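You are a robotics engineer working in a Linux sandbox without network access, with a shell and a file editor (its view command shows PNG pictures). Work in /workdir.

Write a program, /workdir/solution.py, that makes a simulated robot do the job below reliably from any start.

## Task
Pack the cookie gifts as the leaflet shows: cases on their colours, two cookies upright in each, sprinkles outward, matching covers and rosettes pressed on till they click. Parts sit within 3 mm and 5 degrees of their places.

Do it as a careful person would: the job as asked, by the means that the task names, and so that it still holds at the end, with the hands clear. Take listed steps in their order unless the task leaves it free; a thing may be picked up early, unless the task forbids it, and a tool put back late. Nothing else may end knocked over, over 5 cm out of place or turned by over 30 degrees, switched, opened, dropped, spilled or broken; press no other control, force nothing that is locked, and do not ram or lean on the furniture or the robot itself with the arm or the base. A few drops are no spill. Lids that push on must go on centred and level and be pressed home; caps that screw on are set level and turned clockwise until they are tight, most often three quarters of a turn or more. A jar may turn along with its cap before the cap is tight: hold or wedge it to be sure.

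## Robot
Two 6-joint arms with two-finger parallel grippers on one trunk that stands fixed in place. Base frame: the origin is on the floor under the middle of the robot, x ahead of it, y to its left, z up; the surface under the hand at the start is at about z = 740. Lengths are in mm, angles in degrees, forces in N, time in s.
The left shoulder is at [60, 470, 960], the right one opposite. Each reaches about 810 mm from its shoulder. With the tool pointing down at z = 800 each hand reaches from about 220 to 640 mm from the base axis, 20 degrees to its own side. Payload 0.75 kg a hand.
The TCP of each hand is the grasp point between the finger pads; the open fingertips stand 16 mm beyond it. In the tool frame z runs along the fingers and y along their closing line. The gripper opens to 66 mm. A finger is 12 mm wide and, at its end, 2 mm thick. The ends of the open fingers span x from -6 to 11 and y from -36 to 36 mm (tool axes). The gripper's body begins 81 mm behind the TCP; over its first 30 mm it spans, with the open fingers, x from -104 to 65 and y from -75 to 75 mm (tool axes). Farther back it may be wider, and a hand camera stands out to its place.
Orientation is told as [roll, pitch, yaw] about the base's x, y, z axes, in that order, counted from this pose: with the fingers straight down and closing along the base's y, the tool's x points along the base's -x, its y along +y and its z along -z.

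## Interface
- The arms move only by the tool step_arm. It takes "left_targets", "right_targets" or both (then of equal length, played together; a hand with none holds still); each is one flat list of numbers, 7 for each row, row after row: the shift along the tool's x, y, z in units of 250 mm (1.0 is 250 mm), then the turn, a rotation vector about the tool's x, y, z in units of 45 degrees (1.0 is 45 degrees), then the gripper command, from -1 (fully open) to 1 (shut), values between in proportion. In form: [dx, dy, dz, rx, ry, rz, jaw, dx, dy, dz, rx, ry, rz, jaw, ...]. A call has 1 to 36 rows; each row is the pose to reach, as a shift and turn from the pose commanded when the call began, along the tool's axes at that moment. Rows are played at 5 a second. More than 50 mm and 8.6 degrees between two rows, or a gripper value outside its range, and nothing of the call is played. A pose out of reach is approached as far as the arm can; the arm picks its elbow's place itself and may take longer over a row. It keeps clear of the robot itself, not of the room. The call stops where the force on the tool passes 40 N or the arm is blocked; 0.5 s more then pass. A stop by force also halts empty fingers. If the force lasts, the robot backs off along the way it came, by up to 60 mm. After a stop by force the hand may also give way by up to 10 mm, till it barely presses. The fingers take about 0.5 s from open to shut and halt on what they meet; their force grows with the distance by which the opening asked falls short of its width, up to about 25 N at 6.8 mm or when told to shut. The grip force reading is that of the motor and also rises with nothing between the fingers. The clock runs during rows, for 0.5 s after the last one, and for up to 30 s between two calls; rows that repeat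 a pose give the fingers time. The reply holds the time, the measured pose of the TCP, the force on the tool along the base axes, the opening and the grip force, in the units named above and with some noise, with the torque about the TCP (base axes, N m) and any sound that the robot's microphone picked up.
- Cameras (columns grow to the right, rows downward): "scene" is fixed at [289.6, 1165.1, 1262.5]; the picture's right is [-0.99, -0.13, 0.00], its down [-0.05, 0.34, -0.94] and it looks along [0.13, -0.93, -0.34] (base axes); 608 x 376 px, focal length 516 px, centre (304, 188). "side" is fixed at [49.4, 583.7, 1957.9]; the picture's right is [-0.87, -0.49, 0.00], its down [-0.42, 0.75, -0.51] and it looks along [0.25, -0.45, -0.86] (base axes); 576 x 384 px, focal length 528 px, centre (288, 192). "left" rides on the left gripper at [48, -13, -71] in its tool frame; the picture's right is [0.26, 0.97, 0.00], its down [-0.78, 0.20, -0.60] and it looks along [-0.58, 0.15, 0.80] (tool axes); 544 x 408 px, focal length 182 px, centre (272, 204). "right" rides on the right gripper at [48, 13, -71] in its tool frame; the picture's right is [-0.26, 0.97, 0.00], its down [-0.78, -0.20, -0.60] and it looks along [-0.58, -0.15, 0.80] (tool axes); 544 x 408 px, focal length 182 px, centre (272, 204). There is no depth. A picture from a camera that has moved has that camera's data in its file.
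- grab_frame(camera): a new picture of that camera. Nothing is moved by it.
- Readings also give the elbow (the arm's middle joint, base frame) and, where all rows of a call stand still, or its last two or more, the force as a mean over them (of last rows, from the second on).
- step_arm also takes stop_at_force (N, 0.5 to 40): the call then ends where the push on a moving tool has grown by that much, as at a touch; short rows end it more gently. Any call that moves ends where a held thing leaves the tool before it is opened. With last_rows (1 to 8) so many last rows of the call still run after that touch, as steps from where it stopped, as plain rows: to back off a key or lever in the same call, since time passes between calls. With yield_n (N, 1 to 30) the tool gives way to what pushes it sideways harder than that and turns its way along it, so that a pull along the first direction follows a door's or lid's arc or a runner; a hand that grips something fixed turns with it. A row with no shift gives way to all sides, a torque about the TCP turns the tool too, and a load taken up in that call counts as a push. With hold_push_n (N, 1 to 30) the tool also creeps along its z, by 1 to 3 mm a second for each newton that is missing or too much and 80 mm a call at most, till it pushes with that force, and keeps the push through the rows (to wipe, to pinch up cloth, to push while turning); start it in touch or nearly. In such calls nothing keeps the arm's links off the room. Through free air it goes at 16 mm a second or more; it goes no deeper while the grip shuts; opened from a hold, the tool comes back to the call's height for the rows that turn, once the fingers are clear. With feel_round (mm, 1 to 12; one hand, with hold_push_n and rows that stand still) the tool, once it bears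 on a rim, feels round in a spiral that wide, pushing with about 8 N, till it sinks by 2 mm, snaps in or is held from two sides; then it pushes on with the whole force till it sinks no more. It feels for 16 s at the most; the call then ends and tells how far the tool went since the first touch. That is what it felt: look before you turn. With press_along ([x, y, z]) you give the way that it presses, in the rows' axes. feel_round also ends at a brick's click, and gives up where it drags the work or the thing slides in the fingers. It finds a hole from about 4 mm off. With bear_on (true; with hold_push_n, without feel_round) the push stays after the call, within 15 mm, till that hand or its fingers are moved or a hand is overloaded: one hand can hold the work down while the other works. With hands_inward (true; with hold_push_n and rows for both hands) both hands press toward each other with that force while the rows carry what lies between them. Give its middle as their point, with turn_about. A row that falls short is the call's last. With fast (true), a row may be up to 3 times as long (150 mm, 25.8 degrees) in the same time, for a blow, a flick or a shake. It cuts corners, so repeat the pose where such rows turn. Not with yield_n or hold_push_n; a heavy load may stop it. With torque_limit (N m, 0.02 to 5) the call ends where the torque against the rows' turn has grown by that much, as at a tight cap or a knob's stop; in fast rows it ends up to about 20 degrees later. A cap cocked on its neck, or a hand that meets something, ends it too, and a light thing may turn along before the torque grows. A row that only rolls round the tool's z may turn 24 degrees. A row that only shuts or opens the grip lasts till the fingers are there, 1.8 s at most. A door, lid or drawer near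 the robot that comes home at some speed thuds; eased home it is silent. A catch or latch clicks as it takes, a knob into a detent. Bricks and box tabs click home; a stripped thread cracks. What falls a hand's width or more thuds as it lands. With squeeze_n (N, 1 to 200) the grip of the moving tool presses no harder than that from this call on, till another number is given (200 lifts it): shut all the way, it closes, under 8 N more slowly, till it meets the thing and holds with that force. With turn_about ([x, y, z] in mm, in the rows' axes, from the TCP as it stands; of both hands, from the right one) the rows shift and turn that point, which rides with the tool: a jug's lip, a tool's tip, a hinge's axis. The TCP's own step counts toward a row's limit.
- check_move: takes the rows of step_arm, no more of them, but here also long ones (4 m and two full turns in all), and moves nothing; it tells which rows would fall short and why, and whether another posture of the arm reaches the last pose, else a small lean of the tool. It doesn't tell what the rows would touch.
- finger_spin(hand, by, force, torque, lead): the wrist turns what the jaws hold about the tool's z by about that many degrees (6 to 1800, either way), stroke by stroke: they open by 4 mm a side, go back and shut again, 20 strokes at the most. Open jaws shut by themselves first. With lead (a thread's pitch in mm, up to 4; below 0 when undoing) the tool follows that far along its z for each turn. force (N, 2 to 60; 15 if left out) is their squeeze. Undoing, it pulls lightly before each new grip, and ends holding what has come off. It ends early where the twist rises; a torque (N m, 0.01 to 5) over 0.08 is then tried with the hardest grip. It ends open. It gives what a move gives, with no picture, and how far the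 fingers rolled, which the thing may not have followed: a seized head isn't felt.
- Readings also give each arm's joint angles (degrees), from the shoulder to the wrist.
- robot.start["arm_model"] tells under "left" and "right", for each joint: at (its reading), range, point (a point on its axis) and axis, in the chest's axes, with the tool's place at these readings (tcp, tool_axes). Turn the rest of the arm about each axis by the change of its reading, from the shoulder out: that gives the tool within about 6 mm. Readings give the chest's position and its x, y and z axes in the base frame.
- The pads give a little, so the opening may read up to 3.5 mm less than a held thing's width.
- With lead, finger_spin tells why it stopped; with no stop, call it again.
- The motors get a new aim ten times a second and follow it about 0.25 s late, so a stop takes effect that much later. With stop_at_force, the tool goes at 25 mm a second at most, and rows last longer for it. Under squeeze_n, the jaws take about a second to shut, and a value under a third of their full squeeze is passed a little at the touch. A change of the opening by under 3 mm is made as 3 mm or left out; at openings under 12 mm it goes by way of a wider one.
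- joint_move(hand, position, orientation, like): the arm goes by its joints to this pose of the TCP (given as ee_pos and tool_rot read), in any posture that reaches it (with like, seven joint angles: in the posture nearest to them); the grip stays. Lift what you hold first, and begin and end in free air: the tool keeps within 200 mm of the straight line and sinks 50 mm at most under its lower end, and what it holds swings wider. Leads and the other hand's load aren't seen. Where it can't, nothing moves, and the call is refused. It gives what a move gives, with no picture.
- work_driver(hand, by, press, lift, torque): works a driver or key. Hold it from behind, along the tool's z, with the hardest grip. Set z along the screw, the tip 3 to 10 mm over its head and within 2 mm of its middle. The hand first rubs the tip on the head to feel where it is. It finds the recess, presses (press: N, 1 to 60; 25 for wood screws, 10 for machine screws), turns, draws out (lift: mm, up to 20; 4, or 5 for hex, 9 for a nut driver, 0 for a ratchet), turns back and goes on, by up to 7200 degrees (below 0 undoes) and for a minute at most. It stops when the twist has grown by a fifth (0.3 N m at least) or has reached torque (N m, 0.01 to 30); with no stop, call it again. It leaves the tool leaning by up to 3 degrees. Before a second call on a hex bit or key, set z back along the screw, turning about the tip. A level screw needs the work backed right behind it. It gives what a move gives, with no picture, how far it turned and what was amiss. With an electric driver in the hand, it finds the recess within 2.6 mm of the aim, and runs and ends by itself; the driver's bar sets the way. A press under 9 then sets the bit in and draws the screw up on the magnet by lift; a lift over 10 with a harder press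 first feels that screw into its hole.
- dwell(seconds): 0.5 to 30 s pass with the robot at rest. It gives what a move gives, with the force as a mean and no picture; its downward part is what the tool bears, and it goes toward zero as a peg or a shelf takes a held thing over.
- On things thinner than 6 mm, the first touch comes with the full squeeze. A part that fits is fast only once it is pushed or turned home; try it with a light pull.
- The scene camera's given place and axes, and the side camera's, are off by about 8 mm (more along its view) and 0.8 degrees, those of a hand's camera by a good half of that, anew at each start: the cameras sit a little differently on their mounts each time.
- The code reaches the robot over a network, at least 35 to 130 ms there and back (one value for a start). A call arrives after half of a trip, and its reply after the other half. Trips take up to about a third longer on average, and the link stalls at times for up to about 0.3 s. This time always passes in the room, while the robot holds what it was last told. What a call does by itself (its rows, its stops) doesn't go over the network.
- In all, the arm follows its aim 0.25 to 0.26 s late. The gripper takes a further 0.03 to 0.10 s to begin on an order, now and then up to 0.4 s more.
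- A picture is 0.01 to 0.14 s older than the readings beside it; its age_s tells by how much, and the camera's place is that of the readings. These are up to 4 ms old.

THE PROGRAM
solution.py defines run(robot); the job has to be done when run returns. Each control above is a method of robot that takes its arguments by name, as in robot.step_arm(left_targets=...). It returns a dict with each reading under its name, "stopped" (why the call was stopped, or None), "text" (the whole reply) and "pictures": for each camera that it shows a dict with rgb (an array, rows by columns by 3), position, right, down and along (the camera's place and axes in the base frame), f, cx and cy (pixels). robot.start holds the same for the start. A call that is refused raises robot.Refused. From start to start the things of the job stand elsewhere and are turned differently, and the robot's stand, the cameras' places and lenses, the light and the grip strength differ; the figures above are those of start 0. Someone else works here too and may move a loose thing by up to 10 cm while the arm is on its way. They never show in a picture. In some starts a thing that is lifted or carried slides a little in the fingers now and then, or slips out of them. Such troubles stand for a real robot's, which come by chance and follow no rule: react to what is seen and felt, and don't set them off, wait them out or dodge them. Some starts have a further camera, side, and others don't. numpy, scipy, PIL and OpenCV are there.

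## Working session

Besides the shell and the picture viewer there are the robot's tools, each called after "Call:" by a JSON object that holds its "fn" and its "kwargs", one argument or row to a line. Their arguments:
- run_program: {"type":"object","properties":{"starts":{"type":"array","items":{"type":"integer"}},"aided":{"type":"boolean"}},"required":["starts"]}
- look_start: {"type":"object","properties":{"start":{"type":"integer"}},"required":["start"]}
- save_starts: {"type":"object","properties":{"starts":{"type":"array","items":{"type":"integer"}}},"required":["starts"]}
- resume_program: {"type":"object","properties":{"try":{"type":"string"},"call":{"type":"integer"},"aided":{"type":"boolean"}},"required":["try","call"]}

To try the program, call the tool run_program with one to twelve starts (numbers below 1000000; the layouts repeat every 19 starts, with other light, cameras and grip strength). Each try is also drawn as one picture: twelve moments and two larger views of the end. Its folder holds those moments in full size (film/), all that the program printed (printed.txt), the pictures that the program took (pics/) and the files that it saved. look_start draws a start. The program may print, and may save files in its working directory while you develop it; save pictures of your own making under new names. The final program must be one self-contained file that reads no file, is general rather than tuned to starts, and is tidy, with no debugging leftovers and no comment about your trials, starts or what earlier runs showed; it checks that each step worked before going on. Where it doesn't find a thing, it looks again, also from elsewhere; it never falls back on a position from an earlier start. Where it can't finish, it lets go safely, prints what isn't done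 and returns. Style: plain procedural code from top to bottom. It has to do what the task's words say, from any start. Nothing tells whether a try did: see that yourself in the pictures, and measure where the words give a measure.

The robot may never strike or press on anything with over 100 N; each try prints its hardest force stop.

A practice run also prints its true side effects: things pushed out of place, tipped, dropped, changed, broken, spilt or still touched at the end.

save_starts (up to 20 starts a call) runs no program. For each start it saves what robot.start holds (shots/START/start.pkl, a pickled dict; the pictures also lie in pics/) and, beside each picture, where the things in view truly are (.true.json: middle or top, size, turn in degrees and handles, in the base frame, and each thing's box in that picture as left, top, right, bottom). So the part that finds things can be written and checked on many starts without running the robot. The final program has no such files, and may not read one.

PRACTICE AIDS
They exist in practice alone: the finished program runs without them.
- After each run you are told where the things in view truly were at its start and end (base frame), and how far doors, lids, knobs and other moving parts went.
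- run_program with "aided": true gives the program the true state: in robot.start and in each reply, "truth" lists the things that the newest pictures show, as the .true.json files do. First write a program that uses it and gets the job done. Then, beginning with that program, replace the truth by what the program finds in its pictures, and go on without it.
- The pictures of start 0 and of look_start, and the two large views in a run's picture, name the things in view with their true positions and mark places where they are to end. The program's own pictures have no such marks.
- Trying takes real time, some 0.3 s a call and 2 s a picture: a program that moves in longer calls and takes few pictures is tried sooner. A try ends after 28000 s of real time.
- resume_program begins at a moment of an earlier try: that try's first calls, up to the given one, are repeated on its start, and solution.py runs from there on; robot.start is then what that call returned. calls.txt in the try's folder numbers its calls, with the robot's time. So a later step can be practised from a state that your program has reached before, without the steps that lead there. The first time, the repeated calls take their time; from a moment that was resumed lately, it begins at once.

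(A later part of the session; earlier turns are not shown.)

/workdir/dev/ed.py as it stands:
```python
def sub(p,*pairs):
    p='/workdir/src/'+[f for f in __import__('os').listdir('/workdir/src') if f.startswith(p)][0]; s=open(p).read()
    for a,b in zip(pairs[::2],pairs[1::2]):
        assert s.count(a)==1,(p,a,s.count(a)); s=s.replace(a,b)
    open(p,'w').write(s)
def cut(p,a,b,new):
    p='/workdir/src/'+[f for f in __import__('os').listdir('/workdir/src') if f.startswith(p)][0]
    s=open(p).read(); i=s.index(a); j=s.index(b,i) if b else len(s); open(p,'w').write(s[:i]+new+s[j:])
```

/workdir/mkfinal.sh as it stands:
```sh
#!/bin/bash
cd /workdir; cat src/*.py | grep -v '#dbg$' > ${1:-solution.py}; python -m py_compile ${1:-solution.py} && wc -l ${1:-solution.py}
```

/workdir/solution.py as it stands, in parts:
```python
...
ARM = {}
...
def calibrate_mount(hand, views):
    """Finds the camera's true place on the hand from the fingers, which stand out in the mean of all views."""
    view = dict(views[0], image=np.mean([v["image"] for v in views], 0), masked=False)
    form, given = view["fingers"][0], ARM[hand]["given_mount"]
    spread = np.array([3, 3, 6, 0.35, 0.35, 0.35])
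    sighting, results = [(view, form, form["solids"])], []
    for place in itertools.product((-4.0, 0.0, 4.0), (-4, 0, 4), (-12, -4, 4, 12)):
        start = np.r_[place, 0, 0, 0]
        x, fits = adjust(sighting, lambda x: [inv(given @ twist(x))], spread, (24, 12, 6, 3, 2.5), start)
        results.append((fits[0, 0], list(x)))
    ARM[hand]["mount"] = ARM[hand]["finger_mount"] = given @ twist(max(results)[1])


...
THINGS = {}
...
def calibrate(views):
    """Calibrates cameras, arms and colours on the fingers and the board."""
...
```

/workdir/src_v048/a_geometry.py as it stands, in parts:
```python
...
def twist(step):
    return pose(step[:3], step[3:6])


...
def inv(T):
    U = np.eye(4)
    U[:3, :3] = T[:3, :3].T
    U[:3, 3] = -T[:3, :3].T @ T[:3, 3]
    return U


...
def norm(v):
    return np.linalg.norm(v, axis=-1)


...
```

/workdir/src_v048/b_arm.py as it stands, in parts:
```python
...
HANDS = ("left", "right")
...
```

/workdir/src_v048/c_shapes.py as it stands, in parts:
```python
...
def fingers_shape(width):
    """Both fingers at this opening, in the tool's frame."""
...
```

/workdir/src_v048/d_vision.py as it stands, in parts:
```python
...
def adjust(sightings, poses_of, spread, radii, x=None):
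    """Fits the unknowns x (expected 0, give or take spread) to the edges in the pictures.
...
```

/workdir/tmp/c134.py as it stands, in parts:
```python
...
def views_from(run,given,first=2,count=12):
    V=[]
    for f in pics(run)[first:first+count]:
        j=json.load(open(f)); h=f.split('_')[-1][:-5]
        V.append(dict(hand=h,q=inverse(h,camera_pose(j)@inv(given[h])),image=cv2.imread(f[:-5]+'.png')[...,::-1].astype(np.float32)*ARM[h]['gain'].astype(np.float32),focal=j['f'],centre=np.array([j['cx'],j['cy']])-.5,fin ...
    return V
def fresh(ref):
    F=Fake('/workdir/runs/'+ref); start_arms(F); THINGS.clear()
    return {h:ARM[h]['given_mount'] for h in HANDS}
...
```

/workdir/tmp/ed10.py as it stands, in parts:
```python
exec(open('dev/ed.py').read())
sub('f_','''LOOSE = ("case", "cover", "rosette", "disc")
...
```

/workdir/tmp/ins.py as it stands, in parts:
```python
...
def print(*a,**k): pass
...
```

```bash
cd /workdir && cat > tmp/c134d.py <<'E'
__name__='x'; exec(open('tmp/c134.py').read())
import time
part=int(sys.argv[1])
runs={}
for r in sorted(glob.glob('runs/0[2-4]*_start*')):
    if os.path.exists(r+'/log.pkl') and os.path.exists(r+'/pics/007_left.png') and os.path.exists(r+'/pics/000_left.png'): runs[r.split('start')[1]]=os.path.basename(r)
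runs=sorted(runs.values())[::-1][part::2]
spread=np.array([3, 3, 6, 0.35, 0.35, 0.35])
for run in runs[:20]:
  try: given=fresh(run); VV=views_from(run,given)
  except Exception as e: continue
  for h in HANDS:
    V=[v for v in VV if v['hand']==h]
    if len(V)!=6: continue
    view=dict(V[0],image=np.mean([v['image'] for v in V],0),masked=False,fingers=fingers_shape(66.1))
    form,g=view['fingers'][0],given[h]; out=[]
    for places,radii in ((itertools.product((-4.0, 0.0, 4.0), (-4, 0, 4), (-12, -4, 4, 12)),(24, 12, 6, 3, 2.5)),(itertools.product(range(-9,10,3),range(-9,10,3),range(-18,19,6)),(8,5,3,2.5))):
        res=[]; t0=time.time()
        for place in places:
            x, fits = adjust([(view,form,form['solids'])], lambda x: [inv(g @ twist(x))], spread, radii, np.r_[place,0.,0,0])
            res.append((int(fits[0,0]),int(fits[0,1]),list(x)))
        res.sort(reverse=True); b=np.array(res[0][2]); same=[norm(np.array(r[2])[:3]-b[:3])<1.5 for r in res]
        out.append('%d/%d %s x%d next %d %.0fs'%(res[0][0],res[0][1],b[:3].round(1),sum(same),max([r[0] for r,s in zip(res,same) if not s],default=0),time.time()-t0))
    print(run[4:],h[0],' | '.join(out),flush=True)
E
export OMP_NUM_THREADS=1 OPENBLAS_NUM_THREADS=1; (timeout 150 python tmp/c134d.py 0 > tmp/o0.txt & timeout 150 python tmp/c134d.py 1 > tmp/o1.txt; wait); cat tmp/o0.txt tmp/o1.txt
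```

```text
start134 l 194/207 [ 5.2 -2.3  7.1] x20 next 129 0s | 194/207 [ 5.2 -2.3  7.1] x31 next 123 1s
start134 r 209/224 [ -2.3   4.5 -10.6] x1 next 160 0s | 210/224 [ -2.3   4.5 -10.6] x12 next 157 1s
start128 l 204/224 [ 1.7  2.6 -4.9] x31 next 150 0s | 204/224 [ 1.7  2.6 -4.9] x29 next 151 1s
start128 r 193/210 [-1.4 -1.5  8.1] x32 next 106 0s | 193/210 [-1.4 -1.5  8.1] x31 next 133 1s
start126 l 203/224 [ 5.2  5.  -9.3] x5 next 160 0s | 203/224 [ 5.2  5.  -9.3] x15 next 160 1s
start126 r 203/222 [ 2.8 -0.   2.9] x30 next 146 0s | 204/222 [ 2.8 -0.   2.9] x44 next 147 1s
start124 l 198/221 [-1.5 -3.5 -1.2] x29 next 141 0s | 199/222 [-1.5 -3.5 -1.2] x43 next 147 1s
start124 r 193/216 [ 6.6 -4.4  5.3] x8 next 103 0s | 193/216 [ 6.6 -4.4  5.3] x15 next 144 1s
start122 l 201/223 [-1.7  2.1  2.2] x34 next 158 0s | 201/223 [-1.7  2.1  2.2] x63 next 160 1s
start122 r 201/224 [-0.1 -4.7 -3.5] x21 next 147 0s | 201/224 [-0.1 -4.7 -3.5] x45 next 150 1s
start120 l 190/210 [-3.5  7.5 10.9] x3 next 106 0s | 190/210 [-3.5  7.5 10.9] x17 next 159 1s
start120 r 202/223 [2.3 0.8 3. ] x31 next 141 0s | 202/223 [2.3 0.8 3. ] x53 next 141 1s
start118 l 201/223 [-3.1 -0.5  0.7] x29 next 151 0s | 201/223 [-3.1 -0.5  0.7] x35 next 151 1s
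start118 r 197/211 [-0.1  6.3  8.6] x8 next 108 0s | 197/211 [-0.1  6.3  8.6] x15 next 137 1s
start116 l 204/224 [ 0.4  3.9 -0.8] x32 next 134 0s | 204/224 [ 0.4  4.  -0.9] x34 next 141 1s
start116 r 203/224 [ 1.7  2.9 -4.9] x15 next 145 0s | 204/224 [ 1.7  2.9 -4.9] x23 next 164 1s
start114 l 198/224 [ 3.7 -1.7 -5.9] x26 next 132 0s | 198/224 [ 3.7 -1.7 -5.9] x35 next 154 1s
start114 r 196/224 [-2.8 -4.7 -7.5] x18 next 113 0s | 196/224 [-2.8 -4.7 -7.5] x47 next 152 1s
start112 l 206/224 [ 2.4  3.2 -8.3] x12 next 130 0s | 206/224 [ 2.4  3.2 -8.3] x19 next 140 1s
start112 r 203/224 [-0.3  1.3 -3.2] x31 next 130 0s | 203/224 [-0.3  1.3 -3.2] x41 next 154 1s
start110 l 193/218 [-4.6 -1.6  4.4] x25 next 148 0s | 193/218 [-4.6 -1.6  4.4] x36 next 148 1s
start110 r 207/224 [-0.7  4.9  1.4] x24 next 163 0s | 207/224 [-0.6  4.9  1.4] x25 next 164 1s
start108 l 200/222 [-3.5 -1.3  0.6] x29 next 150 0s | 200/222 [-3.5 -1.3  0.6] x60 next 150 1s
start108 r 205/224 [0.5 1.  0.6] x32 next 130 0s | 205/224 [0.5 1.  0.6] x64 next 136 1s
start106 l 202/224 [-3.4 -0.2 -1.7] x30 next 142 0s | 202/224 [-3.4 -0.2 -1.7] x59 next 157 1s
start106 r 198/224 [  1.6  -7.6 -11.8] x3 next 105 0s | 198/224 [  1.6  -7.6 -11.8] x14 next 154 1s
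start104 l 205/224 [0.7 3.3 0.5] x30 next 148 0s | 205/224 [0.7 3.3 0.5] x29 next 149 1s
start104 r 201/224 [-1.2 -1.1 -2.7] x32 next 142 0s | 201/224 [-1.2 -1.1 -2.7] x76 next 144 1s
start102 l 198/209 [5.3 1.3 6. ] x19 next 102 0s | 198/209 [5.3 1.3 6. ] x29 next 143 1s
start102 r 208/224 [-4.2  4.9 -0.7] x21 next 115 0s | 208/224 [-4.2  4.9 -0.7] x35 next 159 1s
start100 l 201/224 [ 4.1  0.5 -3.3] x32 next 129 0s | 202/224 [ 4.1  0.5 -3.3] x45 next 133 1s
start100 r 197/224 [-1.1 -4.3 -9.2] x19 next 145 0s | 197/224 [-1.1 -4.3 -9.2] x46 next 145 1s
start63 l 201/224 [-2.2  3.4 -3.1] x29 next 162 0s | 201/224 [-2.2  3.4 -3.1] x27 next 162 1s
start63 r 200/224 [-0.8 -4.2 -6.1] x20 next 140 0s | 200/224 [-0.8 -4.2 -6.1] x37 next 140 1s
start61 l 196/207 [ 2.1  1.2 10.5] x22 next 119 0s | 196/207 [ 2.1  1.2 10.5] x15 next 144 1s
start61 r 208/222 [-0.6 -0.8  1.5] x32 next 136 0s | 208/222 [-0.6 -0.8  1.5] x34 next 148 1s
start59 l 210/224 [ 4.2  2.6 -3.1] x20 next 131 0s | 210/224 [ 4.2  2.6 -3.1] x21 next 151 1s
start59 r 190/213 [-3.2 -5.4  4.8] x27 next 131 0s | 190/213 [-3.2 -5.4  4.8] x41 next 131 1s
start57 l 200/224 [0.9 0.4 0.4] x34 next 126 0s | 201/224 [0.9 0.4 0.3] x51 next 155 1s
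start57 r 202/224 [ -1.3   2.6 -12. ] x5 next 143 0s | 202/224 [ -1.3   2.6 -12. ] x18 next 156 1s
start136 l 197/224 [-1.8  1.1 -9.9] x22 next 128 0s | 197/224 [-1.8  1.1 -9.9] x41 next 154 1s
start136 r 198/222 [ 2.2 -0.1  2.8] x31 next 139 0s | 199/223 [ 2.2 -0.   2.8] x45 next 145 1s
start127 l 198/211 [1.2 0.8 6.6] x31 next 82 0s | 198/211 [1.2 0.8 6.6] x28 next 145 1s
start127 r 199/220 [3.8 1.8 6.3] x29 next 162 0s | 199/220 [3.8 1.8 6.3] x54 next 162 1s
start125 l 206/224 [1.5 4.1 2.2] x24 next 105 0s | 206/224 [1.5 4.1 2.2] x30 next 150 1s
start125 r 204/224 [-4.7 -2.  -0.8] x29 next 131 0s | 204/224 [-4.7 -2.  -0.8] x52 next 144 1s
start123 l 202/224 [ 1.9  3.2 -8.7] x16 next 146 0s | 202/224 [ 1.9  3.2 -8.7] x20 next 156 1s
start123 r 205/223 [-3.5 -8.2 -6.9] x9 next 116 0s | 206/223 [-3.5 -8.2 -6.9] x20 next 145 1s
start121 l 197/220 [-2.9 -2.8  0.9] x29 next 149 0s | 197/220 [-2.9 -2.8  0.9] x71 next 149 1s
start121 r 191/210 [ 0.6 -5.6  7.2] x28 next 100 0s | 191/210 [ 0.6 -5.6  7.2] x22 next 132 1s
start119 l 196/218 [-0.4 -3.1  1.1] x29 next 115 0s | 196/218 [-0.4 -3.1  1.1] x75 next 134 1s
start119 r 200/222 [ 2.2 -4.7 -1.2] x19 next 146 0s | 200/222 [ 2.2 -4.7 -1.2] x40 next 147 1s
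start117 l 201/223 [-1.1  1.   1.9] x35 next 123 0s | 201/223 [-1.1  1.   1.9] x71 next 157 1s
start117 r 200/216 [ 0.2 -0.7  5.8] x34 next 122 0s | 200/216 [ 0.2 -0.7  5.8] x26 next 147 1s
start115 l 201/224 [-4.8  2.4 -2.3] x24 next 133 0s | 201/224 [-4.8  2.4 -2.3] x37 next 148 1s
start115 r 209/219 [-2.7  5.3  4.7] x17 next 109 0s | 209/220 [-2.7  5.3  4.7] x15 next 142 1s
start113 l 199/223 [-0.5  1.9  3.2] x34 next 130 0s | 199/223 [-0.5  1.9  3.2] x40 next 144 1s
start113 r 196/216 [ 2.5 -3.9  4.9] x27 next 150 0s | 197/216 [ 2.5 -3.9  4.9] x28 next 150 1s
start111 l 194/210 [-3.   1.5  9.2] x27 next 104 0s | 195/210 [-3.   1.5  9.2] x33 next 158 1s
start111 r 197/224 [ 4.7 -2.4 -3.7] x14 next 160 0s | 197/224 [ 4.7 -2.4 -3.7] x49 next 162 1s
start109 l 199/224 [  1.    1.2 -10.5] x20 next 138 0s | 200/224 [  1.    1.2 -10.6] x27 next 146 1s
start109 r 205/224 [-2.4  5.9 -8.4] x6 next 160 0s | 205/224 [-2.4  5.9 -8.4] x17 next 160 1s
start107 l 200/224 [-4.6 -0.4 -3.5] x23 next 137 0s | 200/224 [-4.6 -0.4 -3.5] x56 next 158 1s
start107 r 200/223 [ 4.3 -1.4 -0. ] x16 next 144 0s | 200/223 [ 4.3 -1.4 -0. ] x47 next 145 1s
start105 l 201/224 [ -1.5   3.3 -10.5] x6 next 162 0s | 202/224 [ -1.5   3.3 -10.5] x22 next 162 1s
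start105 r 200/223 [ 2.7 -1.7 -0.7] x24 next 132 0s | 202/223 [ 2.7 -1.7 -0.7] x50 next 157 1s
start103 l 207/222 [-0.4  1.1  4. ] x35 next 143 0s | 207/222 [-0.4  1.1  4. ] x30 next 178 1s
start103 r 197/218 [-1.7 -2.7  3. ] x32 next 134 0s | 197/218 [-1.7 -2.7  3.1] x48 next 136 1s
start101 l 201/223 [-4.   1.8  2.9] x29 next 134 0s | 201/223 [-4.   1.8  2.9] x63 next 138 1s
start101 r 202/221 [ 1.  -0.9  2.8] x31 next 131 0s | 203/221 [ 1.  -0.9  2.8] x35 next 146 1s
start64 l 201/222 [ 2.7 -3.2 -1. ] x30 next 103 0s | 201/222 [ 2.7 -3.2 -1. ] x51 next 132 1s
start64 r 196/207 [-1.2  1.3 10.5] x24 next 88 0s | 196/207 [-1.2  1.3 10.5] x41 next 142 1s
start62 l 202/224 [ 1.  -0.7 -1.9] x32 next 147 0s | 202/224 [ 1.  -0.7 -1.9] x76 next 149 1s
start62 r 205/224 [ 4.3  2.9 -1.4] x16 next 148 0s | 205/224 [ 4.3  2.9 -1.4] x32 next 148 1s
start60 l 191/208 [ 1.5 -2.8  7.6] x33 next 101 0s | 191/208 [ 1.5 -2.8  7.6] x39 next 132 1s
start60 r 206/224 [-3.2 -0.1  0. ] x32 next 146 0s | 206/224 [-3.2 -0.1  0. ] x48 next 149 1s
start58 l 199/219 [ 1.  -0.4  3.4] x36 next 0 0s | 199/220 [ 1.  -0.4  3.4] x47 next 133 1s
start58 r 204/223 [-5.   0.   0.4] x28 next 136 0s | 204/223 [-5.   0.   0.4] x42 next 135 1s
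start6 l 192/216 [-3.4  4.3  7.6] x15 next 107 0s | 192/216 [-3.3  4.3  7.6] x34 next 157 1s
start6 r 190/210 [ 4.6  4.3 11.1] x6 next 97 0s | 190/210 [ 4.6  4.3 11.1] x24 next 158 1s
```

```bash
cd /workdir && cat > tmp/e.py <<'E'
exec(open('dev/ed.py').read())
sub('d_','itertools.product((-4.0, 0.0, 4.0), (-4, 0, 4), (-12, -4, 4, 12)):','itertools.product(range(-9, 10, 3), range(-9, 10, 3), range(-18, 19, 6)):')
sub('d_','''        start = np.r_[place, 0, 0, 0]
''','''        start = np.r_[place, np.zeros(3)]
''')
sub('d_','spread, (24, 12, 6, 3, 2.5), start)','spread, (8, 5, 3, 2.5), start)')
E
python tmp/e.py; cat > tmp/c134e.py <<'E'
__name__='x'; exec(open('tmp/c134.py').read())
for w in (65.7,66.1,66.3):
    given=fresh('049_start134')
    V=views_from('048_start134',given)
    for v in V: v['fingers']=fingers_shape(w)
    calibrate(V); print(w,ARM['right']['offset'],THINGS['board']['pose'][:2,3])
E
python tmp/c134e.py; rm -rf src_v050; cp -r src src_v050; ./mkfinal.sh; awk 'length>120' solution.py | wc -l; diff tmp/final_048.py solution.py
```

```text
mount 190 [ 5.1 -2.   7.3 -0.2  0.2  0.1]
mount 212 [ -2.4   4.7 -10.3  -0.4  -0.   -0.1]
65.7 [-1.41 -0.14 -0.32  2.    1.78  1.27] [468.47  74.22]
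mount 195 [ 5.2 -2.3  7.1 -0.4  0.1  0.1]
mount 210 [ -2.3   4.6 -10.6  -0.4  -0.   -0.1]
66.1 [-1.44 -0.13 -0.32  2.02  1.79  1.16] [468.26  74.23]
mount 195 [ 5.3 -2.4  7.  -0.4  0.1  0.1]
mount 207 [ -2.2   4.6 -10.9  -0.4  -0.1   0. ]
66.3 [-1.47 -0.13 -0.29  2.05  1.78  1.04] [468.15  74.25]
2182 solution.py
0
678,680c678,680
<     for place in itertools.product((-4.0, 0.0, 4.0), (-4, 0, 4), (-12, -4, 4, 12)):
<         start = np.r_[place, 0, 0, 0]
<         x, fits = adjust(sighting, lambda x: [inv(given @ twist(x))], spread, (24, 12, 6, 3, 2.5), start)
---
>     for place in itertools.product(range(-9, 10, 3), range(-9, 10, 3), range(-18, 19, 6)):
>         start = np.r_[place, np.zeros(3)]
>         x, fits = adjust(sighting, lambda x: [inv(given @ twist(x))], spread, (8, 5, 3, 2.5), start)
```

Call:
{"fn": "run_program", "kwargs": {
  "starts": [140,141,142,143,144,145,146,147,153,154],
  "aided": false
}}

```text
start 140: the program ran to its end; ended at 951 s after 680 calls; force stops 0; side effects: none; picture: runs/050_start140/film.png
truly, at the start (base frame, mm): gift display stand middle [485.0, 85.0, 758.0], turned -91.0 degrees; pink cookie case middle [323.0, -157.0, 760.0], turned -103.0 degrees; gift cookie middle [463.0, 315.0, 780.0], turned -91.0 degrees; gift cookie middle [454.0, -145.0, 780.0], turned -91.0 degrees; red cookie case middle [318.0, 248.0, 760.0], turned 63.0 degrees; gift cookie middle [499.0, 314.0, 780.0], turned -91.0 degrees; gift cookie middle [490.0, -145.0, 780.0], turned -91.0 degrees; teal cookie case middle [349.0, 97.0, 760.0], turned 60.0 degrees; gift cookie middle [535.0, 314.0, 780.0], turned -91.0 degrees; gift cookie middle [526.0, -146.0, 780.0], turned -91.0 degrees; pink striped cover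 middle [469.0, -342.0, 774.0], turned -92.0 degrees; gold rosette middle [373.0, 451.0, 755.0], turned 46.0 degrees; red striped cover middle [618.0, -265.0, 774.0], turned -102.0 degrees; gold rosette middle [385.0, 345.0, 755.0], turned -153.0 degrees; teal striped cover middle [328.0, -314.0, 774.0], turned 94.0 degrees; gold rosette middle [582.0, 430.0, 755.0], turned -55.0 degrees
truly, at the end (base frame, mm): gift display stand middle [486.0, 80.0, 758.0], turned -93.0 degrees; pink cookie case middle [490.0, 172.0, 772.0], turned -93.0 degrees; gift cookie middle [476.0, 172.0, 791.0], turned -93.0 degrees; gift cookie middle [467.0, -10.0, 791.0], turned -93.0 degrees; red cookie case middle [487.0, 81.0, 772.0], turned 87.0 degrees; gift cookie middle [501.0, 81.0, 791.0], turned 87.0 degrees; gift cookie middle [472.0, 80.0, 791.0], turned -93.0 degrees; teal cookie case middle [481.0, -11.0, 772.0], turned 87.0 degrees; gift cookie middle [504.0, 172.0, 791.0], turned 87.0 degrees; gift cookie middle [494.0, -10.0, 791.0], turned 87.0 degrees; pink striped cover middle [490.0, 172.0, 803.0], turned -92.0 degrees; gold rosette middle [487.0, 81.0, 832.0], turned -3.0 degrees; red striped cover middle [487.0, 81.0, 803.0], turned -93.0 degrees; gold rosette middle [490.0, 172.0, 832.0], turned 177.0 degrees; teal striped cover middle [481.0, -11.0, 803.0], turned 87.0 degrees; gold rosette middle [481.0, -11.0, 832.0], turned -139.0 degrees
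The pink gift is packed.
The red gift is packed.
The teal gift is packed.

start 141: the program ran to its end; ended at 907 s after 614 calls; force stops 0; side effects: none; picture: runs/050_start141/film.png
truly, at the start (base frame, mm): gift display stand middle [483.0, -22.0, 758.0], turned -91.0 degrees; pink cookie case middle [318.0, -219.0, 760.0], turned -134.0 degrees; gift cookie middle [460.0, 208.0, 780.0], turned -91.0 degrees; gift cookie middle [455.0, -252.0, 780.0], turned -91.0 degrees; red cookie case middle [345.0, 141.0, 760.0], turned 96.0 degrees; gift cookie middle [496.0, 208.0, 780.0], turned -91.0 degrees; gift cookie middle [491.0, -252.0, 780.0], turned -91.0 degrees; teal cookie case middle [389.0, -31.0, 760.0], turned 178.0 degrees; gift cookie middle [532.0, 208.0, 780.0], turned -91.0 degrees; gift cookie middle [527.0, -252.0, 780.0], turned -91.0 degrees; pink striped cover middle [462.0, -448.0, 774.0], turned 104.0 degrees; gold rosette middle [327.0, 312.0, 755.0], turned 22.0 degrees; red striped cover middle [598.0, -325.0, 774.0], turned -75.0 degrees; gold rosette middle [549.0, 299.0, 755.0], turned -161.0 degrees; teal striped cover middle [595.0, -421.0, 774.0], turned 73.0 degrees; gold rosette middle [619.0, 266.0, 755.0], turned 121.0 degrees
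truly, at the end (base frame, mm): gift display stand middle [481.0, -22.0, 758.0], turned -87.0 degrees; pink cookie case middle [476.0, 69.0, 772.0], turned 93.0 degrees; gift cookie middle [462.0, 69.0, 791.0], turned -87.0 degrees; gift cookie middle [473.0, -117.0, 791.0], turned -87.0 degrees; red cookie case middle [480.0, -22.0, 772.0], turned -87.0 degrees; gift cookie middle [466.0, -21.0, 791.0], turned -87.0 degrees; gift cookie middle [494.0, -21.0, 791.0], turned 92.0 degrees; teal cookie case middle [487.0, -115.0, 772.0], turned -87.0 degrees; gift cookie middle [489.0, 71.0, 791.0], turned 93.0 degrees; gift cookie middle [500.0, -115.0, 791.0], turned 93.0 degrees; pink striped cover middle [476.0, 69.0, 803.0], turned 93.0 degrees; gold rosette middle [476.0, 69.0, 832.0], turned 0.0 degrees; red striped cover middle [480.0, -22.0, 803.0], turned -88.0 degrees; gold rosette middle [480.0, -22.0, 832.0], turned -179.0 degrees; teal striped cover middle [487.0, -115.0, 803.0], turned 93.0 degrees; gold rosette middle [487.0, -115.0, 832.0], turned 48.0 degrees
Trouble: a pose is out of reach.
Trouble: the rosette 1 has moved.
The pink gift is packed.
The red gift is packed.
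The teal gift is packed.

start 142: the program ran to its end; ended at 914 s after 636 calls; force stops 0; side effects: none; picture: runs/050_start142/film.png
truly, at the start (base frame, mm): gift display stand middle [450.0, -97.0, 758.0], turned 93.0 degrees; pink cookie case middle [335.0, -237.0, 760.0], turned -126.0 degrees; gift cookie middle [409.0, 160.0, 780.0], turned -90.0 degrees; gift cookie middle [409.0, -300.0, 780.0], turned -90.0 degrees; red cookie case middle [278.0, 64.0, 760.0], turned -178.0 degrees; gift cookie middle [445.0, 160.0, 780.0], turned -90.0 degrees; gift cookie middle [445.0, -300.0, 780.0], turned -90.0 degrees; teal cookie case middle [295.0, -50.0, 760.0], turned 113.0 degrees; gift cookie middle [481.0, 160.0, 780.0], turned -90.0 degrees; gift cookie middle [481.0, -300.0, 780.0], turned -90.0 degrees; pink striped cover middle [414.0, -481.0, 774.0], turned 92.0 degrees; gold rosette middle [552.0, 197.0, 755.0], turned 97.0 degrees; red striped cover middle [606.0, -324.0, 771.0], turned 109.0 degrees; gold rosette middle [406.0, 251.0, 755.0], turned -176.0 degrees; teal striped cover middle [494.0, -475.0, 774.0], turned 10.0 degrees; gold rosette middle [277.0, 297.0, 755.0], turned 66.0 degrees
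truly, at the end (base frame, mm): gift display stand middle [453.0, -97.0, 758.0], turned 95.0 degrees; pink cookie case middle [460.0, -189.0, 772.0], turned -85.0 degrees; gift cookie middle [431.0, -5.0, 791.0], turned -84.0 degrees; gift cookie middle [446.0, -190.0, 791.0], turned -86.0 degrees; red cookie case middle [454.0, -98.0, 772.0], turned 95.0 degrees; gift cookie middle [440.0, -96.0, 791.0], turned -85.0 degrees; gift cookie middle [467.0, -97.0, 791.0], turned 94.0 degrees; teal cookie case middle [444.0, -4.0, 772.0], turned 95.0 degrees; gift cookie middle [458.0, -2.0, 791.0], turned 96.0 degrees; gift cookie middle [473.0, -188.0, 791.0], turned 94.0 degrees; pink striped cover middle [460.0, -189.0, 803.0], turned 95.0 degrees; gold rosette middle [460.0, -189.0, 832.0], turned 49.0 degrees; red striped cover middle [454.0, -98.0, 803.0], turned 95.0 degrees; gold rosette middle [454.0, -98.0, 832.0], turned 139.0 degrees; teal striped cover middle [444.0, -4.0, 803.0], turned 95.0 degrees; gold rosette middle [444.0, -4.0, 832.0], turned 50.0 degrees
Trouble: the pink case has moved.
Trouble: the pink case has moved.
The pink gift is packed.
The red gift is packed.
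The teal gift is packed.

start 143: the program ran to its end; ended at 914 s after 661 calls; force stops 0; side effects: none; picture: runs/050_start143/film.png
truly, at the start (base frame, mm): gift display stand middle [426.0, 62.0, 758.0], turned 176.0 degrees; pink cookie case middle [338.0, -142.0, 760.0], turned -80.0 degrees; gift cookie middle [461.0, 222.0, 780.0], turned -90.0 degrees; gift cookie middle [461.0, -238.0, 780.0], turned -90.0 degrees; red cookie case middle [602.0, -35.0, 760.0], turned 8.0 degrees; gift cookie middle [497.0, 222.0, 780.0], turned -90.0 degrees; gift cookie middle [497.0, -238.0, 780.0], turned -90.0 degrees; teal cookie case middle [345.0, 214.0, 760.0], turned -7.0 degrees; gift cookie middle [533.0, 222.0, 780.0], turned -90.0 degrees; gift cookie middle [533.0, -238.0, 780.0], turned -90.0 degrees; pink striped cover middle [532.0, -379.0, 774.0], turned -11.0 degrees; gold rosette middle [348.0, 282.0, 755.0], turned 102.0 degrees; red striped cover middle [655.0, -318.0, 772.0], turned -168.0 degrees; gold rosette middle [483.0, 299.0, 755.0], turned 88.0 degrees; teal striped cover middle [357.0, -335.0, 774.0], turned -141.0 degrees; gold rosette middle [365.0, 340.0, 755.0], turned 127.0 degrees
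truly, at the end (base frame, mm): gift display stand middle [418.0, 60.0, 758.0], turned 167.0 degrees; pink cookie case middle [509.0, 40.0, 772.0], turned -13.0 degrees; gift cookie middle [323.0, 67.0, 791.0], turned -13.0 degrees; gift cookie middle [506.0, 27.0, 791.0], turned -13.0 degrees; red cookie case middle [419.0, 60.0, 772.0], turned 169.0 degrees; gift cookie middle [420.0, 74.0, 791.0], turned 170.0 degrees; gift cookie middle [417.0, 47.0, 791.0], turned -11.0 degrees; teal cookie case middle [328.0, 80.0, 772.0], turned -13.0 degrees; gift cookie middle [330.0, 92.0, 791.0], turned 167.0 degrees; gift cookie middle [511.0, 53.0, 791.0], turned 168.0 degrees; pink striped cover middle [509.0, 40.0, 803.0], turned 167.0 degrees; gold rosette middle [509.0, 40.0, 832.0], turned 122.0 degrees; red striped cover middle [419.0, 60.0, 803.0], turned -10.0 degrees; gold rosette middle [419.0, 60.0, 832.0], turned 124.0 degrees; teal striped cover middle [328.0, 80.0, 803.0], turned 168.0 degrees; gold rosette middle [328.0, 80.0, 832.0], turned 167.0 degrees
The pink gift is packed.
The red gift is packed.
The teal gift is packed.

start 144: the program ran to its end; ended at 838 s after 608 calls; force stops 0; side effects: none; picture: runs/050_start144/film.png
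truly, at the start (base frame, mm): gift display stand middle [407.0, 99.0, 758.0], turned 170.0 degrees; pink cookie case middle [283.0, -143.0, 760.0], turned -127.0 degrees; gift cookie middle [409.0, 360.0, 780.0], turned -90.0 degrees; gift cookie middle [409.0, -100.0, 780.0], turned -90.0 degrees; red cookie case middle [465.0, 236.0, 760.0], turned -96.0 degrees; gift cookie middle [445.0, 360.0, 780.0], turned -90.0 degrees; gift cookie middle [445.0, -100.0, 780.0], turned -90.0 degrees; teal cookie case middle [557.0, 227.0, 760.0], turned 131.0 degrees; gift cookie middle [481.0, 360.0, 780.0], turned -90.0 degrees; gift cookie middle [481.0, -100.0, 780.0], turned -90.0 degrees; pink striped cover middle [452.0, -279.0, 774.0], turned -9.0 degrees; gold rosette middle [373.0, 503.0, 755.0], turned -70.0 degrees; red striped cover middle [562.0, -260.0, 774.0], turned 25.0 degrees; gold rosette middle [416.0, 435.0, 755.0], turned 2.0 degrees; teal striped cover middle [273.0, -267.0, 774.0], turned -76.0 degrees; gold rosette middle [597.0, 379.0, 752.0], turned 161.0 degrees
truly, at the end (base frame, mm): gift display stand middle [400.0, 95.0, 758.0], turned 160.0 degrees; pink cookie case middle [486.0, 63.0, 772.0], turned -20.0 degrees; gift cookie middle [311.0, 116.0, 791.0], turned -20.0 degrees; gift cookie middle [483.0, 49.0, 791.0], turned -21.0 degrees; red cookie case middle [400.0, 95.0, 772.0], turned -19.0 degrees; gift cookie middle [404.0, 108.0, 791.0], turned 162.0 degrees; gift cookie middle [397.0, 82.0, 791.0], turned -19.0 degrees; teal cookie case middle [314.0, 129.0, 772.0], turned 159.0 degrees; gift cookie middle [320.0, 141.0, 791.0], turned 159.0 degrees; gift cookie middle [491.0, 75.0, 791.0], turned 159.0 degrees; pink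 striped cover middle [486.0, 63.0, 803.0], turned 160.0 degrees; gold rosette middle [314.0, 129.0, 832.0], turned -66.0 degrees; red striped cover middle [400.0, 95.0, 803.0], turned 162.0 degrees; gold rosette middle [486.0, 63.0, 832.0], turned 25.0 degrees; teal striped cover middle [314.0, 129.0, 803.0], turned -20.0 degrees; gold rosette middle [400.0, 95.0, 832.0], turned 162.0 degrees
The pink gift is packed.
The red gift is packed.
The teal gift is packed.

start 145: the program ran to its end; ended at 939 s after 640 calls; force stops 0; side effects: none; picture: runs/050_start145/film.png
truly, at the start (base frame, mm): gift display stand middle [435.0, 30.0, 758.0], turned -90.0 degrees; pink cookie case middle [264.0, -103.0, 760.0], turned 174.0 degrees; gift cookie middle [409.0, 260.0, 780.0], turned -90.0 degrees; gift cookie middle [409.0, -200.0, 780.0], turned -90.0 degrees; red cookie case middle [337.0, 223.0, 760.0], turned -103.0 degrees; gift cookie middle [445.0, 260.0, 780.0], turned -90.0 degrees; gift cookie middle [445.0, -200.0, 780.0], turned -90.0 degrees; teal cookie case middle [268.0, 53.0, 760.0], turned -32.0 degrees; gift cookie middle [481.0, 260.0, 780.0], turned -90.0 degrees; gift cookie middle [481.0, -200.0, 780.0], turned -90.0 degrees; pink striped cover middle [560.0, -146.0, 774.0], turned -118.0 degrees; gold rosette middle [497.0, 342.0, 755.0], turned -114.0 degrees; red striped cover middle [316.0, -290.0, 774.0], turned -152.0 degrees; gold rosette middle [268.0, 283.0, 755.0], turned -23.0 degrees; teal striped cover middle [602.0, -313.0, 772.0], turned 122.0 degrees; gold rosette middle [576.0, 334.0, 755.0], turned 180.0 degrees
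truly, at the end (base frame, mm): gift display stand middle [439.0, 35.0, 758.0], turned -91.0 degrees; pink cookie case middle [439.0, 127.0, 772.0], turned -91.0 degrees; gift cookie middle [425.0, 128.0, 791.0], turned -91.0 degrees; gift cookie middle [424.0, -58.0, 791.0], turned -90.0 degrees; red cookie case middle [440.0, 36.0, 772.0], turned -91.0 degrees; gift cookie middle [452.0, 37.0, 791.0], turned 89.0 degrees; gift cookie middle [426.0, 36.0, 791.0], turned -91.0 degrees; teal cookie case middle [436.0, -58.0, 772.0], turned 89.0 degrees; gift cookie middle [452.0, 125.0, 791.0], turned 90.0 degrees; gift cookie middle [449.0, -57.0, 791.0], turned 90.0 degrees; pink striped cover middle [439.0, 127.0, 803.0], turned -91.0 degrees; gold rosette middle [436.0, -58.0, 832.0], turned -136.0 degrees; red striped cover middle [440.0, 36.0, 803.0], turned -91.0 degrees; gold rosette middle [440.0, 36.0, 832.0], turned -46.0 degrees; teal striped cover middle [436.0, -58.0, 803.0], turned 89.0 degrees; gold rosette middle [439.0, 127.0, 832.0], turned 134.0 degrees
The pink gift is packed.
The red gift is packed.
The teal gift is packed.

start 146: the program ran to its end; ended at 900 s after 601 calls; force stops 0; side effects: none; picture: runs/050_start146/film.png
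truly, at the start (base frame, mm): gift display stand middle [488.0, -15.0, 758.0], turned -90.0 degrees; pink cookie case middle [339.0, -246.0, 760.0], turned -64.0 degrees; gift cookie middle [462.0, 215.0, 780.0], turned -90.0 degrees; gift cookie middle [461.0, -245.0, 780.0], turned -90.0 degrees; red cookie case middle [610.0, 136.0, 760.0], turned 129.0 degrees; gift cookie middle [498.0, 215.0, 780.0], turned -90.0 degrees; gift cookie middle [497.0, -245.0, 780.0], turned -90.0 degrees; teal cookie case middle [319.0, 7.0, 760.0], turned -14.0 degrees; gift cookie middle [534.0, 215.0, 780.0], turned -90.0 degrees; gift cookie middle [533.0, -245.0, 780.0], turned -90.0 degrees; pink striped cover middle [666.0, -291.0, 770.0], turned -177.0 degrees; gold rosette middle [522.0, 299.0, 755.0], turned -81.0 degrees; red striped cover middle [645.0, -378.0, 773.0], turned 141.0 degrees; gold rosette middle [336.0, 348.0, 755.0], turned -96.0 degrees; teal striped cover middle [373.0, -430.0, 774.0], turned 85.0 degrees; gold rosette middle [459.0, 312.0, 755.0], turned -10.0 degrees
truly, at the end (base frame, mm): gift display stand middle [484.0, -9.0, 758.0], turned -87.0 degrees; pink cookie case middle [478.0, 83.0, 772.0], turned -86.0 degrees; gift cookie middle [464.0, 82.0, 790.0], turned -86.0 degrees; gift cookie middle [477.0, -103.0, 791.0], turned -87.0 degrees; red cookie case middle [484.0, -9.0, 772.0], turned 93.0 degrees; gift cookie middle [469.0, -10.0, 791.0], turned -87.0 degrees; gift cookie middle [496.0, -10.0, 791.0], turned 93.0 degrees; teal cookie case middle [490.0, -101.0, 772.0], turned -87.0 degrees; gift cookie middle [491.0, 83.0, 791.0], turned 93.0 degrees; gift cookie middle [504.0, -101.0, 791.0], turned 94.0 degrees;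 pink striped cover middle [478.0, 83.0, 803.0], turned -86.0 degrees; gold rosette middle [484.0, -9.0, 832.0], turned -132.0 degrees; red striped cover middle [484.0, -9.0, 803.0], turned 93.0 degrees; gold rosette middle [490.0, -101.0, 832.0], turned -176.0 degrees; teal striped cover middle [490.0, -101.0, 803.0], turned 94.0 degrees; gold rosette middle [478.0, 83.0, 832.0], turned -40.0 degrees
The pink gift is packed.
The red gift is packed.
The teal gift is packed.

start 147: the program ran to its end; ended at 850 s after 606 calls; force stops 0; side effects: none; picture: runs/050_start147/film.png
truly, at the start (base frame, mm): gift display stand middle [478.0, 67.0, 758.0], turned -89.0 degrees; pink cookie case middle [376.0, -66.0, 760.0], turned -15.0 degrees; gift cookie middle [448.0, 297.0, 780.0], turned -89.0 degrees; gift cookie middle [455.0, -163.0, 780.0], turned -89.0 degrees; red cookie case middle [336.0, 67.0, 760.0], turned 105.0 degrees; gift cookie middle [484.0, 297.0, 780.0], turned -89.0 degrees; gift cookie middle [491.0, -163.0, 780.0], turned -89.0 degrees; teal cookie case middle [316.0, 273.0, 760.0], turned -123.0 degrees; gift cookie middle [520.0, 298.0, 780.0], turned -89.0 degrees; gift cookie middle [527.0, -162.0, 780.0], turned -89.0 degrees; pink striped cover middle [613.0, -200.0, 774.0], turned -145.0 degrees; gold rosette middle [479.0, 380.0, 755.0], turned -117.0 degrees; red striped cover middle [350.0, -319.0, 774.0], turned -100.0 degrees; gold rosette middle [598.0, 366.0, 755.0], turned 113.0 degrees; teal striped cover middle [371.0, -221.0, 774.0], turned -24.0 degrees; gold rosette middle [336.0, 413.0, 755.0], turned -144.0 degrees
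truly, at the end (base frame, mm): gift display stand middle [482.0, 66.0, 758.0], turned -91.0 degrees; pink cookie case middle [484.0, 159.0, 772.0], turned -91.0 degrees; gift cookie middle [469.0, 158.0, 791.0], turned -91.0 degrees; gift cookie middle [467.0, -25.0, 791.0], turned -92.0 degrees; red cookie case middle [483.0, 67.0, 772.0], turned 89.0 degrees; gift cookie middle [496.0, 68.0, 791.0], turned 89.0 degrees; gift cookie middle [469.0, 68.0, 791.0], turned -91.0 degrees; teal cookie case middle [480.0, -25.0, 772.0], turned -92.0 degrees; gift cookie middle [497.0, 158.0, 791.0], turned 89.0 degrees; gift cookie middle [494.0, -25.0, 791.0], turned 89.0 degrees; pink striped cover middle [484.0, 159.0, 803.0], turned -91.0 degrees; gold rosette middle [483.0, 67.0, 832.0], turned 178.0 degrees; red striped cover middle [483.0, 67.0, 803.0], turned -91.0 degrees; gold rosette middle [480.0, -25.0, 832.0], turned 42.0 degrees; teal striped cover middle [480.0, -25.0, 803.0], turned -92.0 degrees; gold rosette middle [484.0, 159.0, 832.0], turned 179.0 degrees
Trouble: the pink case has moved.
Trouble: the pink case has moved.
The pink gift is packed.
The red gift is packed.
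The teal gift is packed.

start 153: the program ran to its end; ended at 984 s after 671 calls; force stops 0; side effects: none; picture: runs/050_start153/film.png
truly, at the start (base frame, mm): gift display stand middle [544.0, 103.0, 758.0], turned 114.0 degrees; pink cookie case middle [307.0, -10.0, 760.0], turned 78.0 degrees; gift cookie middle [459.0, 310.0, 780.0], turned -90.0 degrees; gift cookie middle [459.0, -150.0, 780.0], turned -90.0 degrees; red cookie case middle [356.0, 209.0, 760.0], turned -170.0 degrees; gift cookie middle [495.0, 310.0, 780.0], turned -90.0 degrees; gift cookie middle [495.0, -150.0, 780.0], turned -90.0 degrees; teal cookie case middle [379.0, 107.0, 760.0], turned 125.0 degrees; gift cookie middle [531.0, 310.0, 780.0], turned -90.0 degrees; gift cookie middle [531.0, -150.0, 780.0], turned -90.0 degrees; pink striped cover middle [448.0, -349.0, 774.0], turned 90.0 degrees; gold rosette middle [348.0, 350.0, 755.0], turned -16.0 degrees; red striped cover middle [603.0, -236.0, 774.0], turned -16.0 degrees; gold rosette middle [646.0, 468.0, 752.0], turned -41.0 degrees; teal striped cover middle [322.0, -337.0, 774.0], turned 40.0 degrees; gold rosette middle [626.0, 346.0, 755.0], turned 20.0 degrees
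truly, at the end (base frame, mm): gift display stand middle [540.0, 98.0, 758.0], turned 108.0 degrees; pink cookie case middle [568.0, 10.0, 772.0], turned 108.0 degrees; gift cookie middle [499.0, 182.0, 791.0], turned -71.0 degrees; gift cookie middle [553.0, 5.0, 791.0], turned -72.0 degrees; red cookie case middle [539.0, 98.0, 772.0], turned 108.0 degrees; gift cookie middle [552.0, 102.0, 791.0], turned 108.0 degrees; gift cookie middle [526.0, 93.0, 791.0], turned -72.0 degrees; teal cookie case middle [511.0, 186.0, 772.0], turned 109.0 degrees; gift cookie middle [523.0, 192.0, 791.0], turned 109.0 degrees; gift cookie middle [580.0, 13.0, 791.0], turned 108.0 degrees; pink striped cover middle [568.0, 10.0, 803.0], turned 108.0 degrees; gold rosette middle [511.0, 186.0, 832.0], turned -26.0 degrees; red striped cover middle [539.0, 98.0, 803.0], turned 108.0 degrees; gold rosette middle [539.0, 98.0, 832.0], turned -72.0 degrees; teal striped cover middle [511.0, 186.0, 803.0], turned -71.0 degrees; gold rosette middle [568.0, 10.0, 832.0], turned -29.0 degrees
Trouble: the rosette 2 has moved.
Trouble: a pose is out of reach.
Trouble: the fingers missed the rosette 3.
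The pink gift is packed.
The red gift is packed.
The teal gift is packed.

start 154: the program ran to its end; ended at 955 s after 672 calls; force stops 0; side effects: none; picture: runs/050_start154/film.png
truly, at the start (base frame, mm): gift display stand middle [482.0, -92.0, 758.0], turned -89.0 degrees; pink cookie case middle [316.0, -189.0, 760.0], turned -121.0 degrees; gift cookie middle [453.0, 137.0, 780.0], turned -89.0 degrees; gift cookie middle [460.0, -323.0, 780.0], turned -89.0 degrees; red cookie case middle [581.0, -12.0, 760.0], turned -91.0 degrees; gift cookie middle [489.0, 138.0, 780.0], turned -89.0 degrees; gift cookie middle [496.0, -322.0, 780.0], turned -89.0 degrees; teal cookie case middle [330.0, -83.0, 760.0], turned 104.0 degrees; gift cookie middle [525.0, 138.0, 780.0], turned -89.0 degrees; gift cookie middle [532.0, -322.0, 780.0], turned -89.0 degrees; pink striped cover middle [486.0, -549.0, 771.0], turned 87.0 degrees; gold rosette middle [495.0, 233.0, 755.0], turned 5.0 degrees; red striped cover middle [656.0, -437.0, 772.0], turned -170.0 degrees; gold rosette middle [507.0, 296.0, 755.0], turned 96.0 degrees; teal striped cover middle [344.0, -413.0, 774.0], turned 62.0 degrees; gold rosette middle [299.0, 292.0, 755.0], turned 21.0 degrees
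truly, at the end (base frame, mm): gift display stand middle [482.0, -89.0, 758.0], turned -87.0 degrees; pink cookie case middle [476.0, 2.0, 772.0], turned 93.0 degrees; gift cookie middle [462.0, 1.0, 791.0], turned -86.0 degrees; gift cookie middle [473.0, -183.0, 791.0], turned -87.0 degrees; red cookie case middle [483.0, -90.0, 772.0], turned -87.0 degrees; gift cookie middle [470.0, -92.0, 791.0], turned -87.0 degrees; gift cookie middle [497.0, -90.0, 791.0], turned 94.0 degrees; teal cookie case middle [486.0, -181.0, 772.0], turned 93.0 degrees; gift cookie middle [489.0, 2.0, 791.0], turned 93.0 degrees; gift cookie middle [500.0, -182.0, 791.0], turned 93.0 degrees; pink striped cover middle [476.0, 2.0, 803.0], turned 92.0 degrees; gold rosette middle [483.0, -90.0, 832.0], turned -41.0 degrees; red striped cover middle [483.0, -90.0, 803.0], turned -86.0 degrees; gold rosette middle [486.0, -181.0, 832.0], turned 47.0 degrees; teal striped cover middle [486.0, -181.0, 803.0], turned 93.0 degrees; gold rosette middle [476.0, 2.0, 832.0], turned 2.0 degrees
Trouble: the pink cover has moved.
Trouble: the pink cover has moved.
The pink gift is packed.
The red gift is packed.
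The teal gift is packed.
```

```bash
cd /workdir; cmp solution.py runs/050_start154/solution.py && echo "same file as tried"; python - <<'E'
import numpy as np
# start: stand, cases (pink, red, teal), cookies, covers
R={140:((486,80,-93),[(490,172,-93),(487,81,87),(481,-11,87)],[(476,172,-93),(467,-10,-93),(501,81,87),(472,80,-93),(504,172,87),(494,-10,87)]),
141:((481,-22,-87),[(476,69,93),(480,-22,-87),(487,-115,-87)],[(462,69,-87),(473,-117,-87),(466,-21,-87),(494,-21,92),(489,71,93),(500,-115,93)]),
142:((453,-97,95),[(460,-189,-85),(454,-98,95),(444,-4,95)],[(431,-5,-84),(446,-190,-86),(440,-96,-85),(467,-97,94),(458,-2,96),(473,-188,94)]),
143:((418,60,167),[(509,40,-13),(419,60,169),(328,80,-13)],[(323,67,-13),(506,27,-13),(420,74,170),(417,47,-11),(330,92,167),(511,53,168)]),
144:((400,95,160),[(486,63,-20),(400,95,-19),(314,129,159)],[(311,116,-20),(483,49,-21),(404,108,162),(397,82,-19),(320,141,159),(491,75,159)]),
145:((439,35,-91),[(439,127,-91),(440,36,-91),(436,-58,89)],[(425,128,-91),(424,-58,-90),(452,37,89),(426,36,-91),(452,125,90),(449,-57,90)]),
146:((484,-9,-87),[(478,83,-86),(484,-9,93),(490,-101,-87)],[(464,82,-86),(477,-103,-87),(469,-10,-87),(496,-10,93),(491,83,93),(504,-101,94)]),
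147:((482,66,-91),[(484,159,-91),(483,67,89),(480,-25,-92)],[(469,158,-91),(467,-25,-92),(496,68,89),(469,68,-91),(497,158,89),(494,-25,89)]),
153:((540,98,108),[(568,10,108),(539,98,108),(511,186,109)],[(499,182,-71),(553,5,-72),(552,102,108),(526,93,-72),(523,192,109),(580,13,108)]),
154:((482,-89,-87),[(476,2,93),(483,-90,-87),(486,-181,93)],[(462,1,-86),(473,-183,-87),(470,-92,-87),(497,-90,94),(489,2,93),(500,-182,93)])}
d=lambda a:np.array([np.cos(np.radians(a)),np.sin(np.radians(a))]); w=lambda a,p:(a+p/2)%p-p/2
for s,(st,cs,ks) in R.items():
    ce=[np.linalg.norm(np.subtract(c[:2],st[:2])-x*d(st[2])) for c,x in zip(cs,(-92,0,92))]
    ca=[abs(w(c[2]-st[2],180)) for c in cs]; ke=[];ka=[];out=True
    for k in ks:
        c=min(cs,key=lambda c:np.hypot(c[0]-k[0],c[1]-k[1])); v=np.subtract(k[:2],c[:2]); n=d(c[2]+90); n=n*np.sign(v@n)
        ke.append(np.linalg.norm(v-13.5*n)); ka.append(abs(w(k[2]-c[2],180))); out&=d(k[2]-90)@n>0.9
    print(s,'case %.1f mm %d deg | cookies'%(max(ce),max(ca)),np.round(sorted(ke)[-2:],1),'%d deg'%max(ka),'all face out' if out else 'FACING?')
E
```

```text
same file as tried
140 case 1.4 mm 0 deg | cookies [1.8 2.3] 0 deg all face out
141 case 1.6 mm 0 deg | cookies [1.4 1.8] 1 deg all face out
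142 case 1.7 mm 0 deg | cookies [1.  3.2] 1 deg all face out
143 case 1.5 mm 2 deg | cookies [1.7 2. ] 1 deg all face out
144 case 2.6 mm 1 deg | cookies [1.9 2.1] 1 deg all face out
145 case 1.7 mm 0 deg | cookies [1.8 1.9] 1 deg all face out
146 case 1.2 mm 1 deg | cookies [1.5 2.3] 1 deg all face out
147 case 1.4 mm 1 deg | cookies [1.3 1.9] 1 deg all face out
153 case 1.0 mm 1 deg | cookies [1.8 2.3] 0 deg all face out
154 case 1.5 mm 0 deg | cookies [1.4 1.8] 1 deg all face out
```

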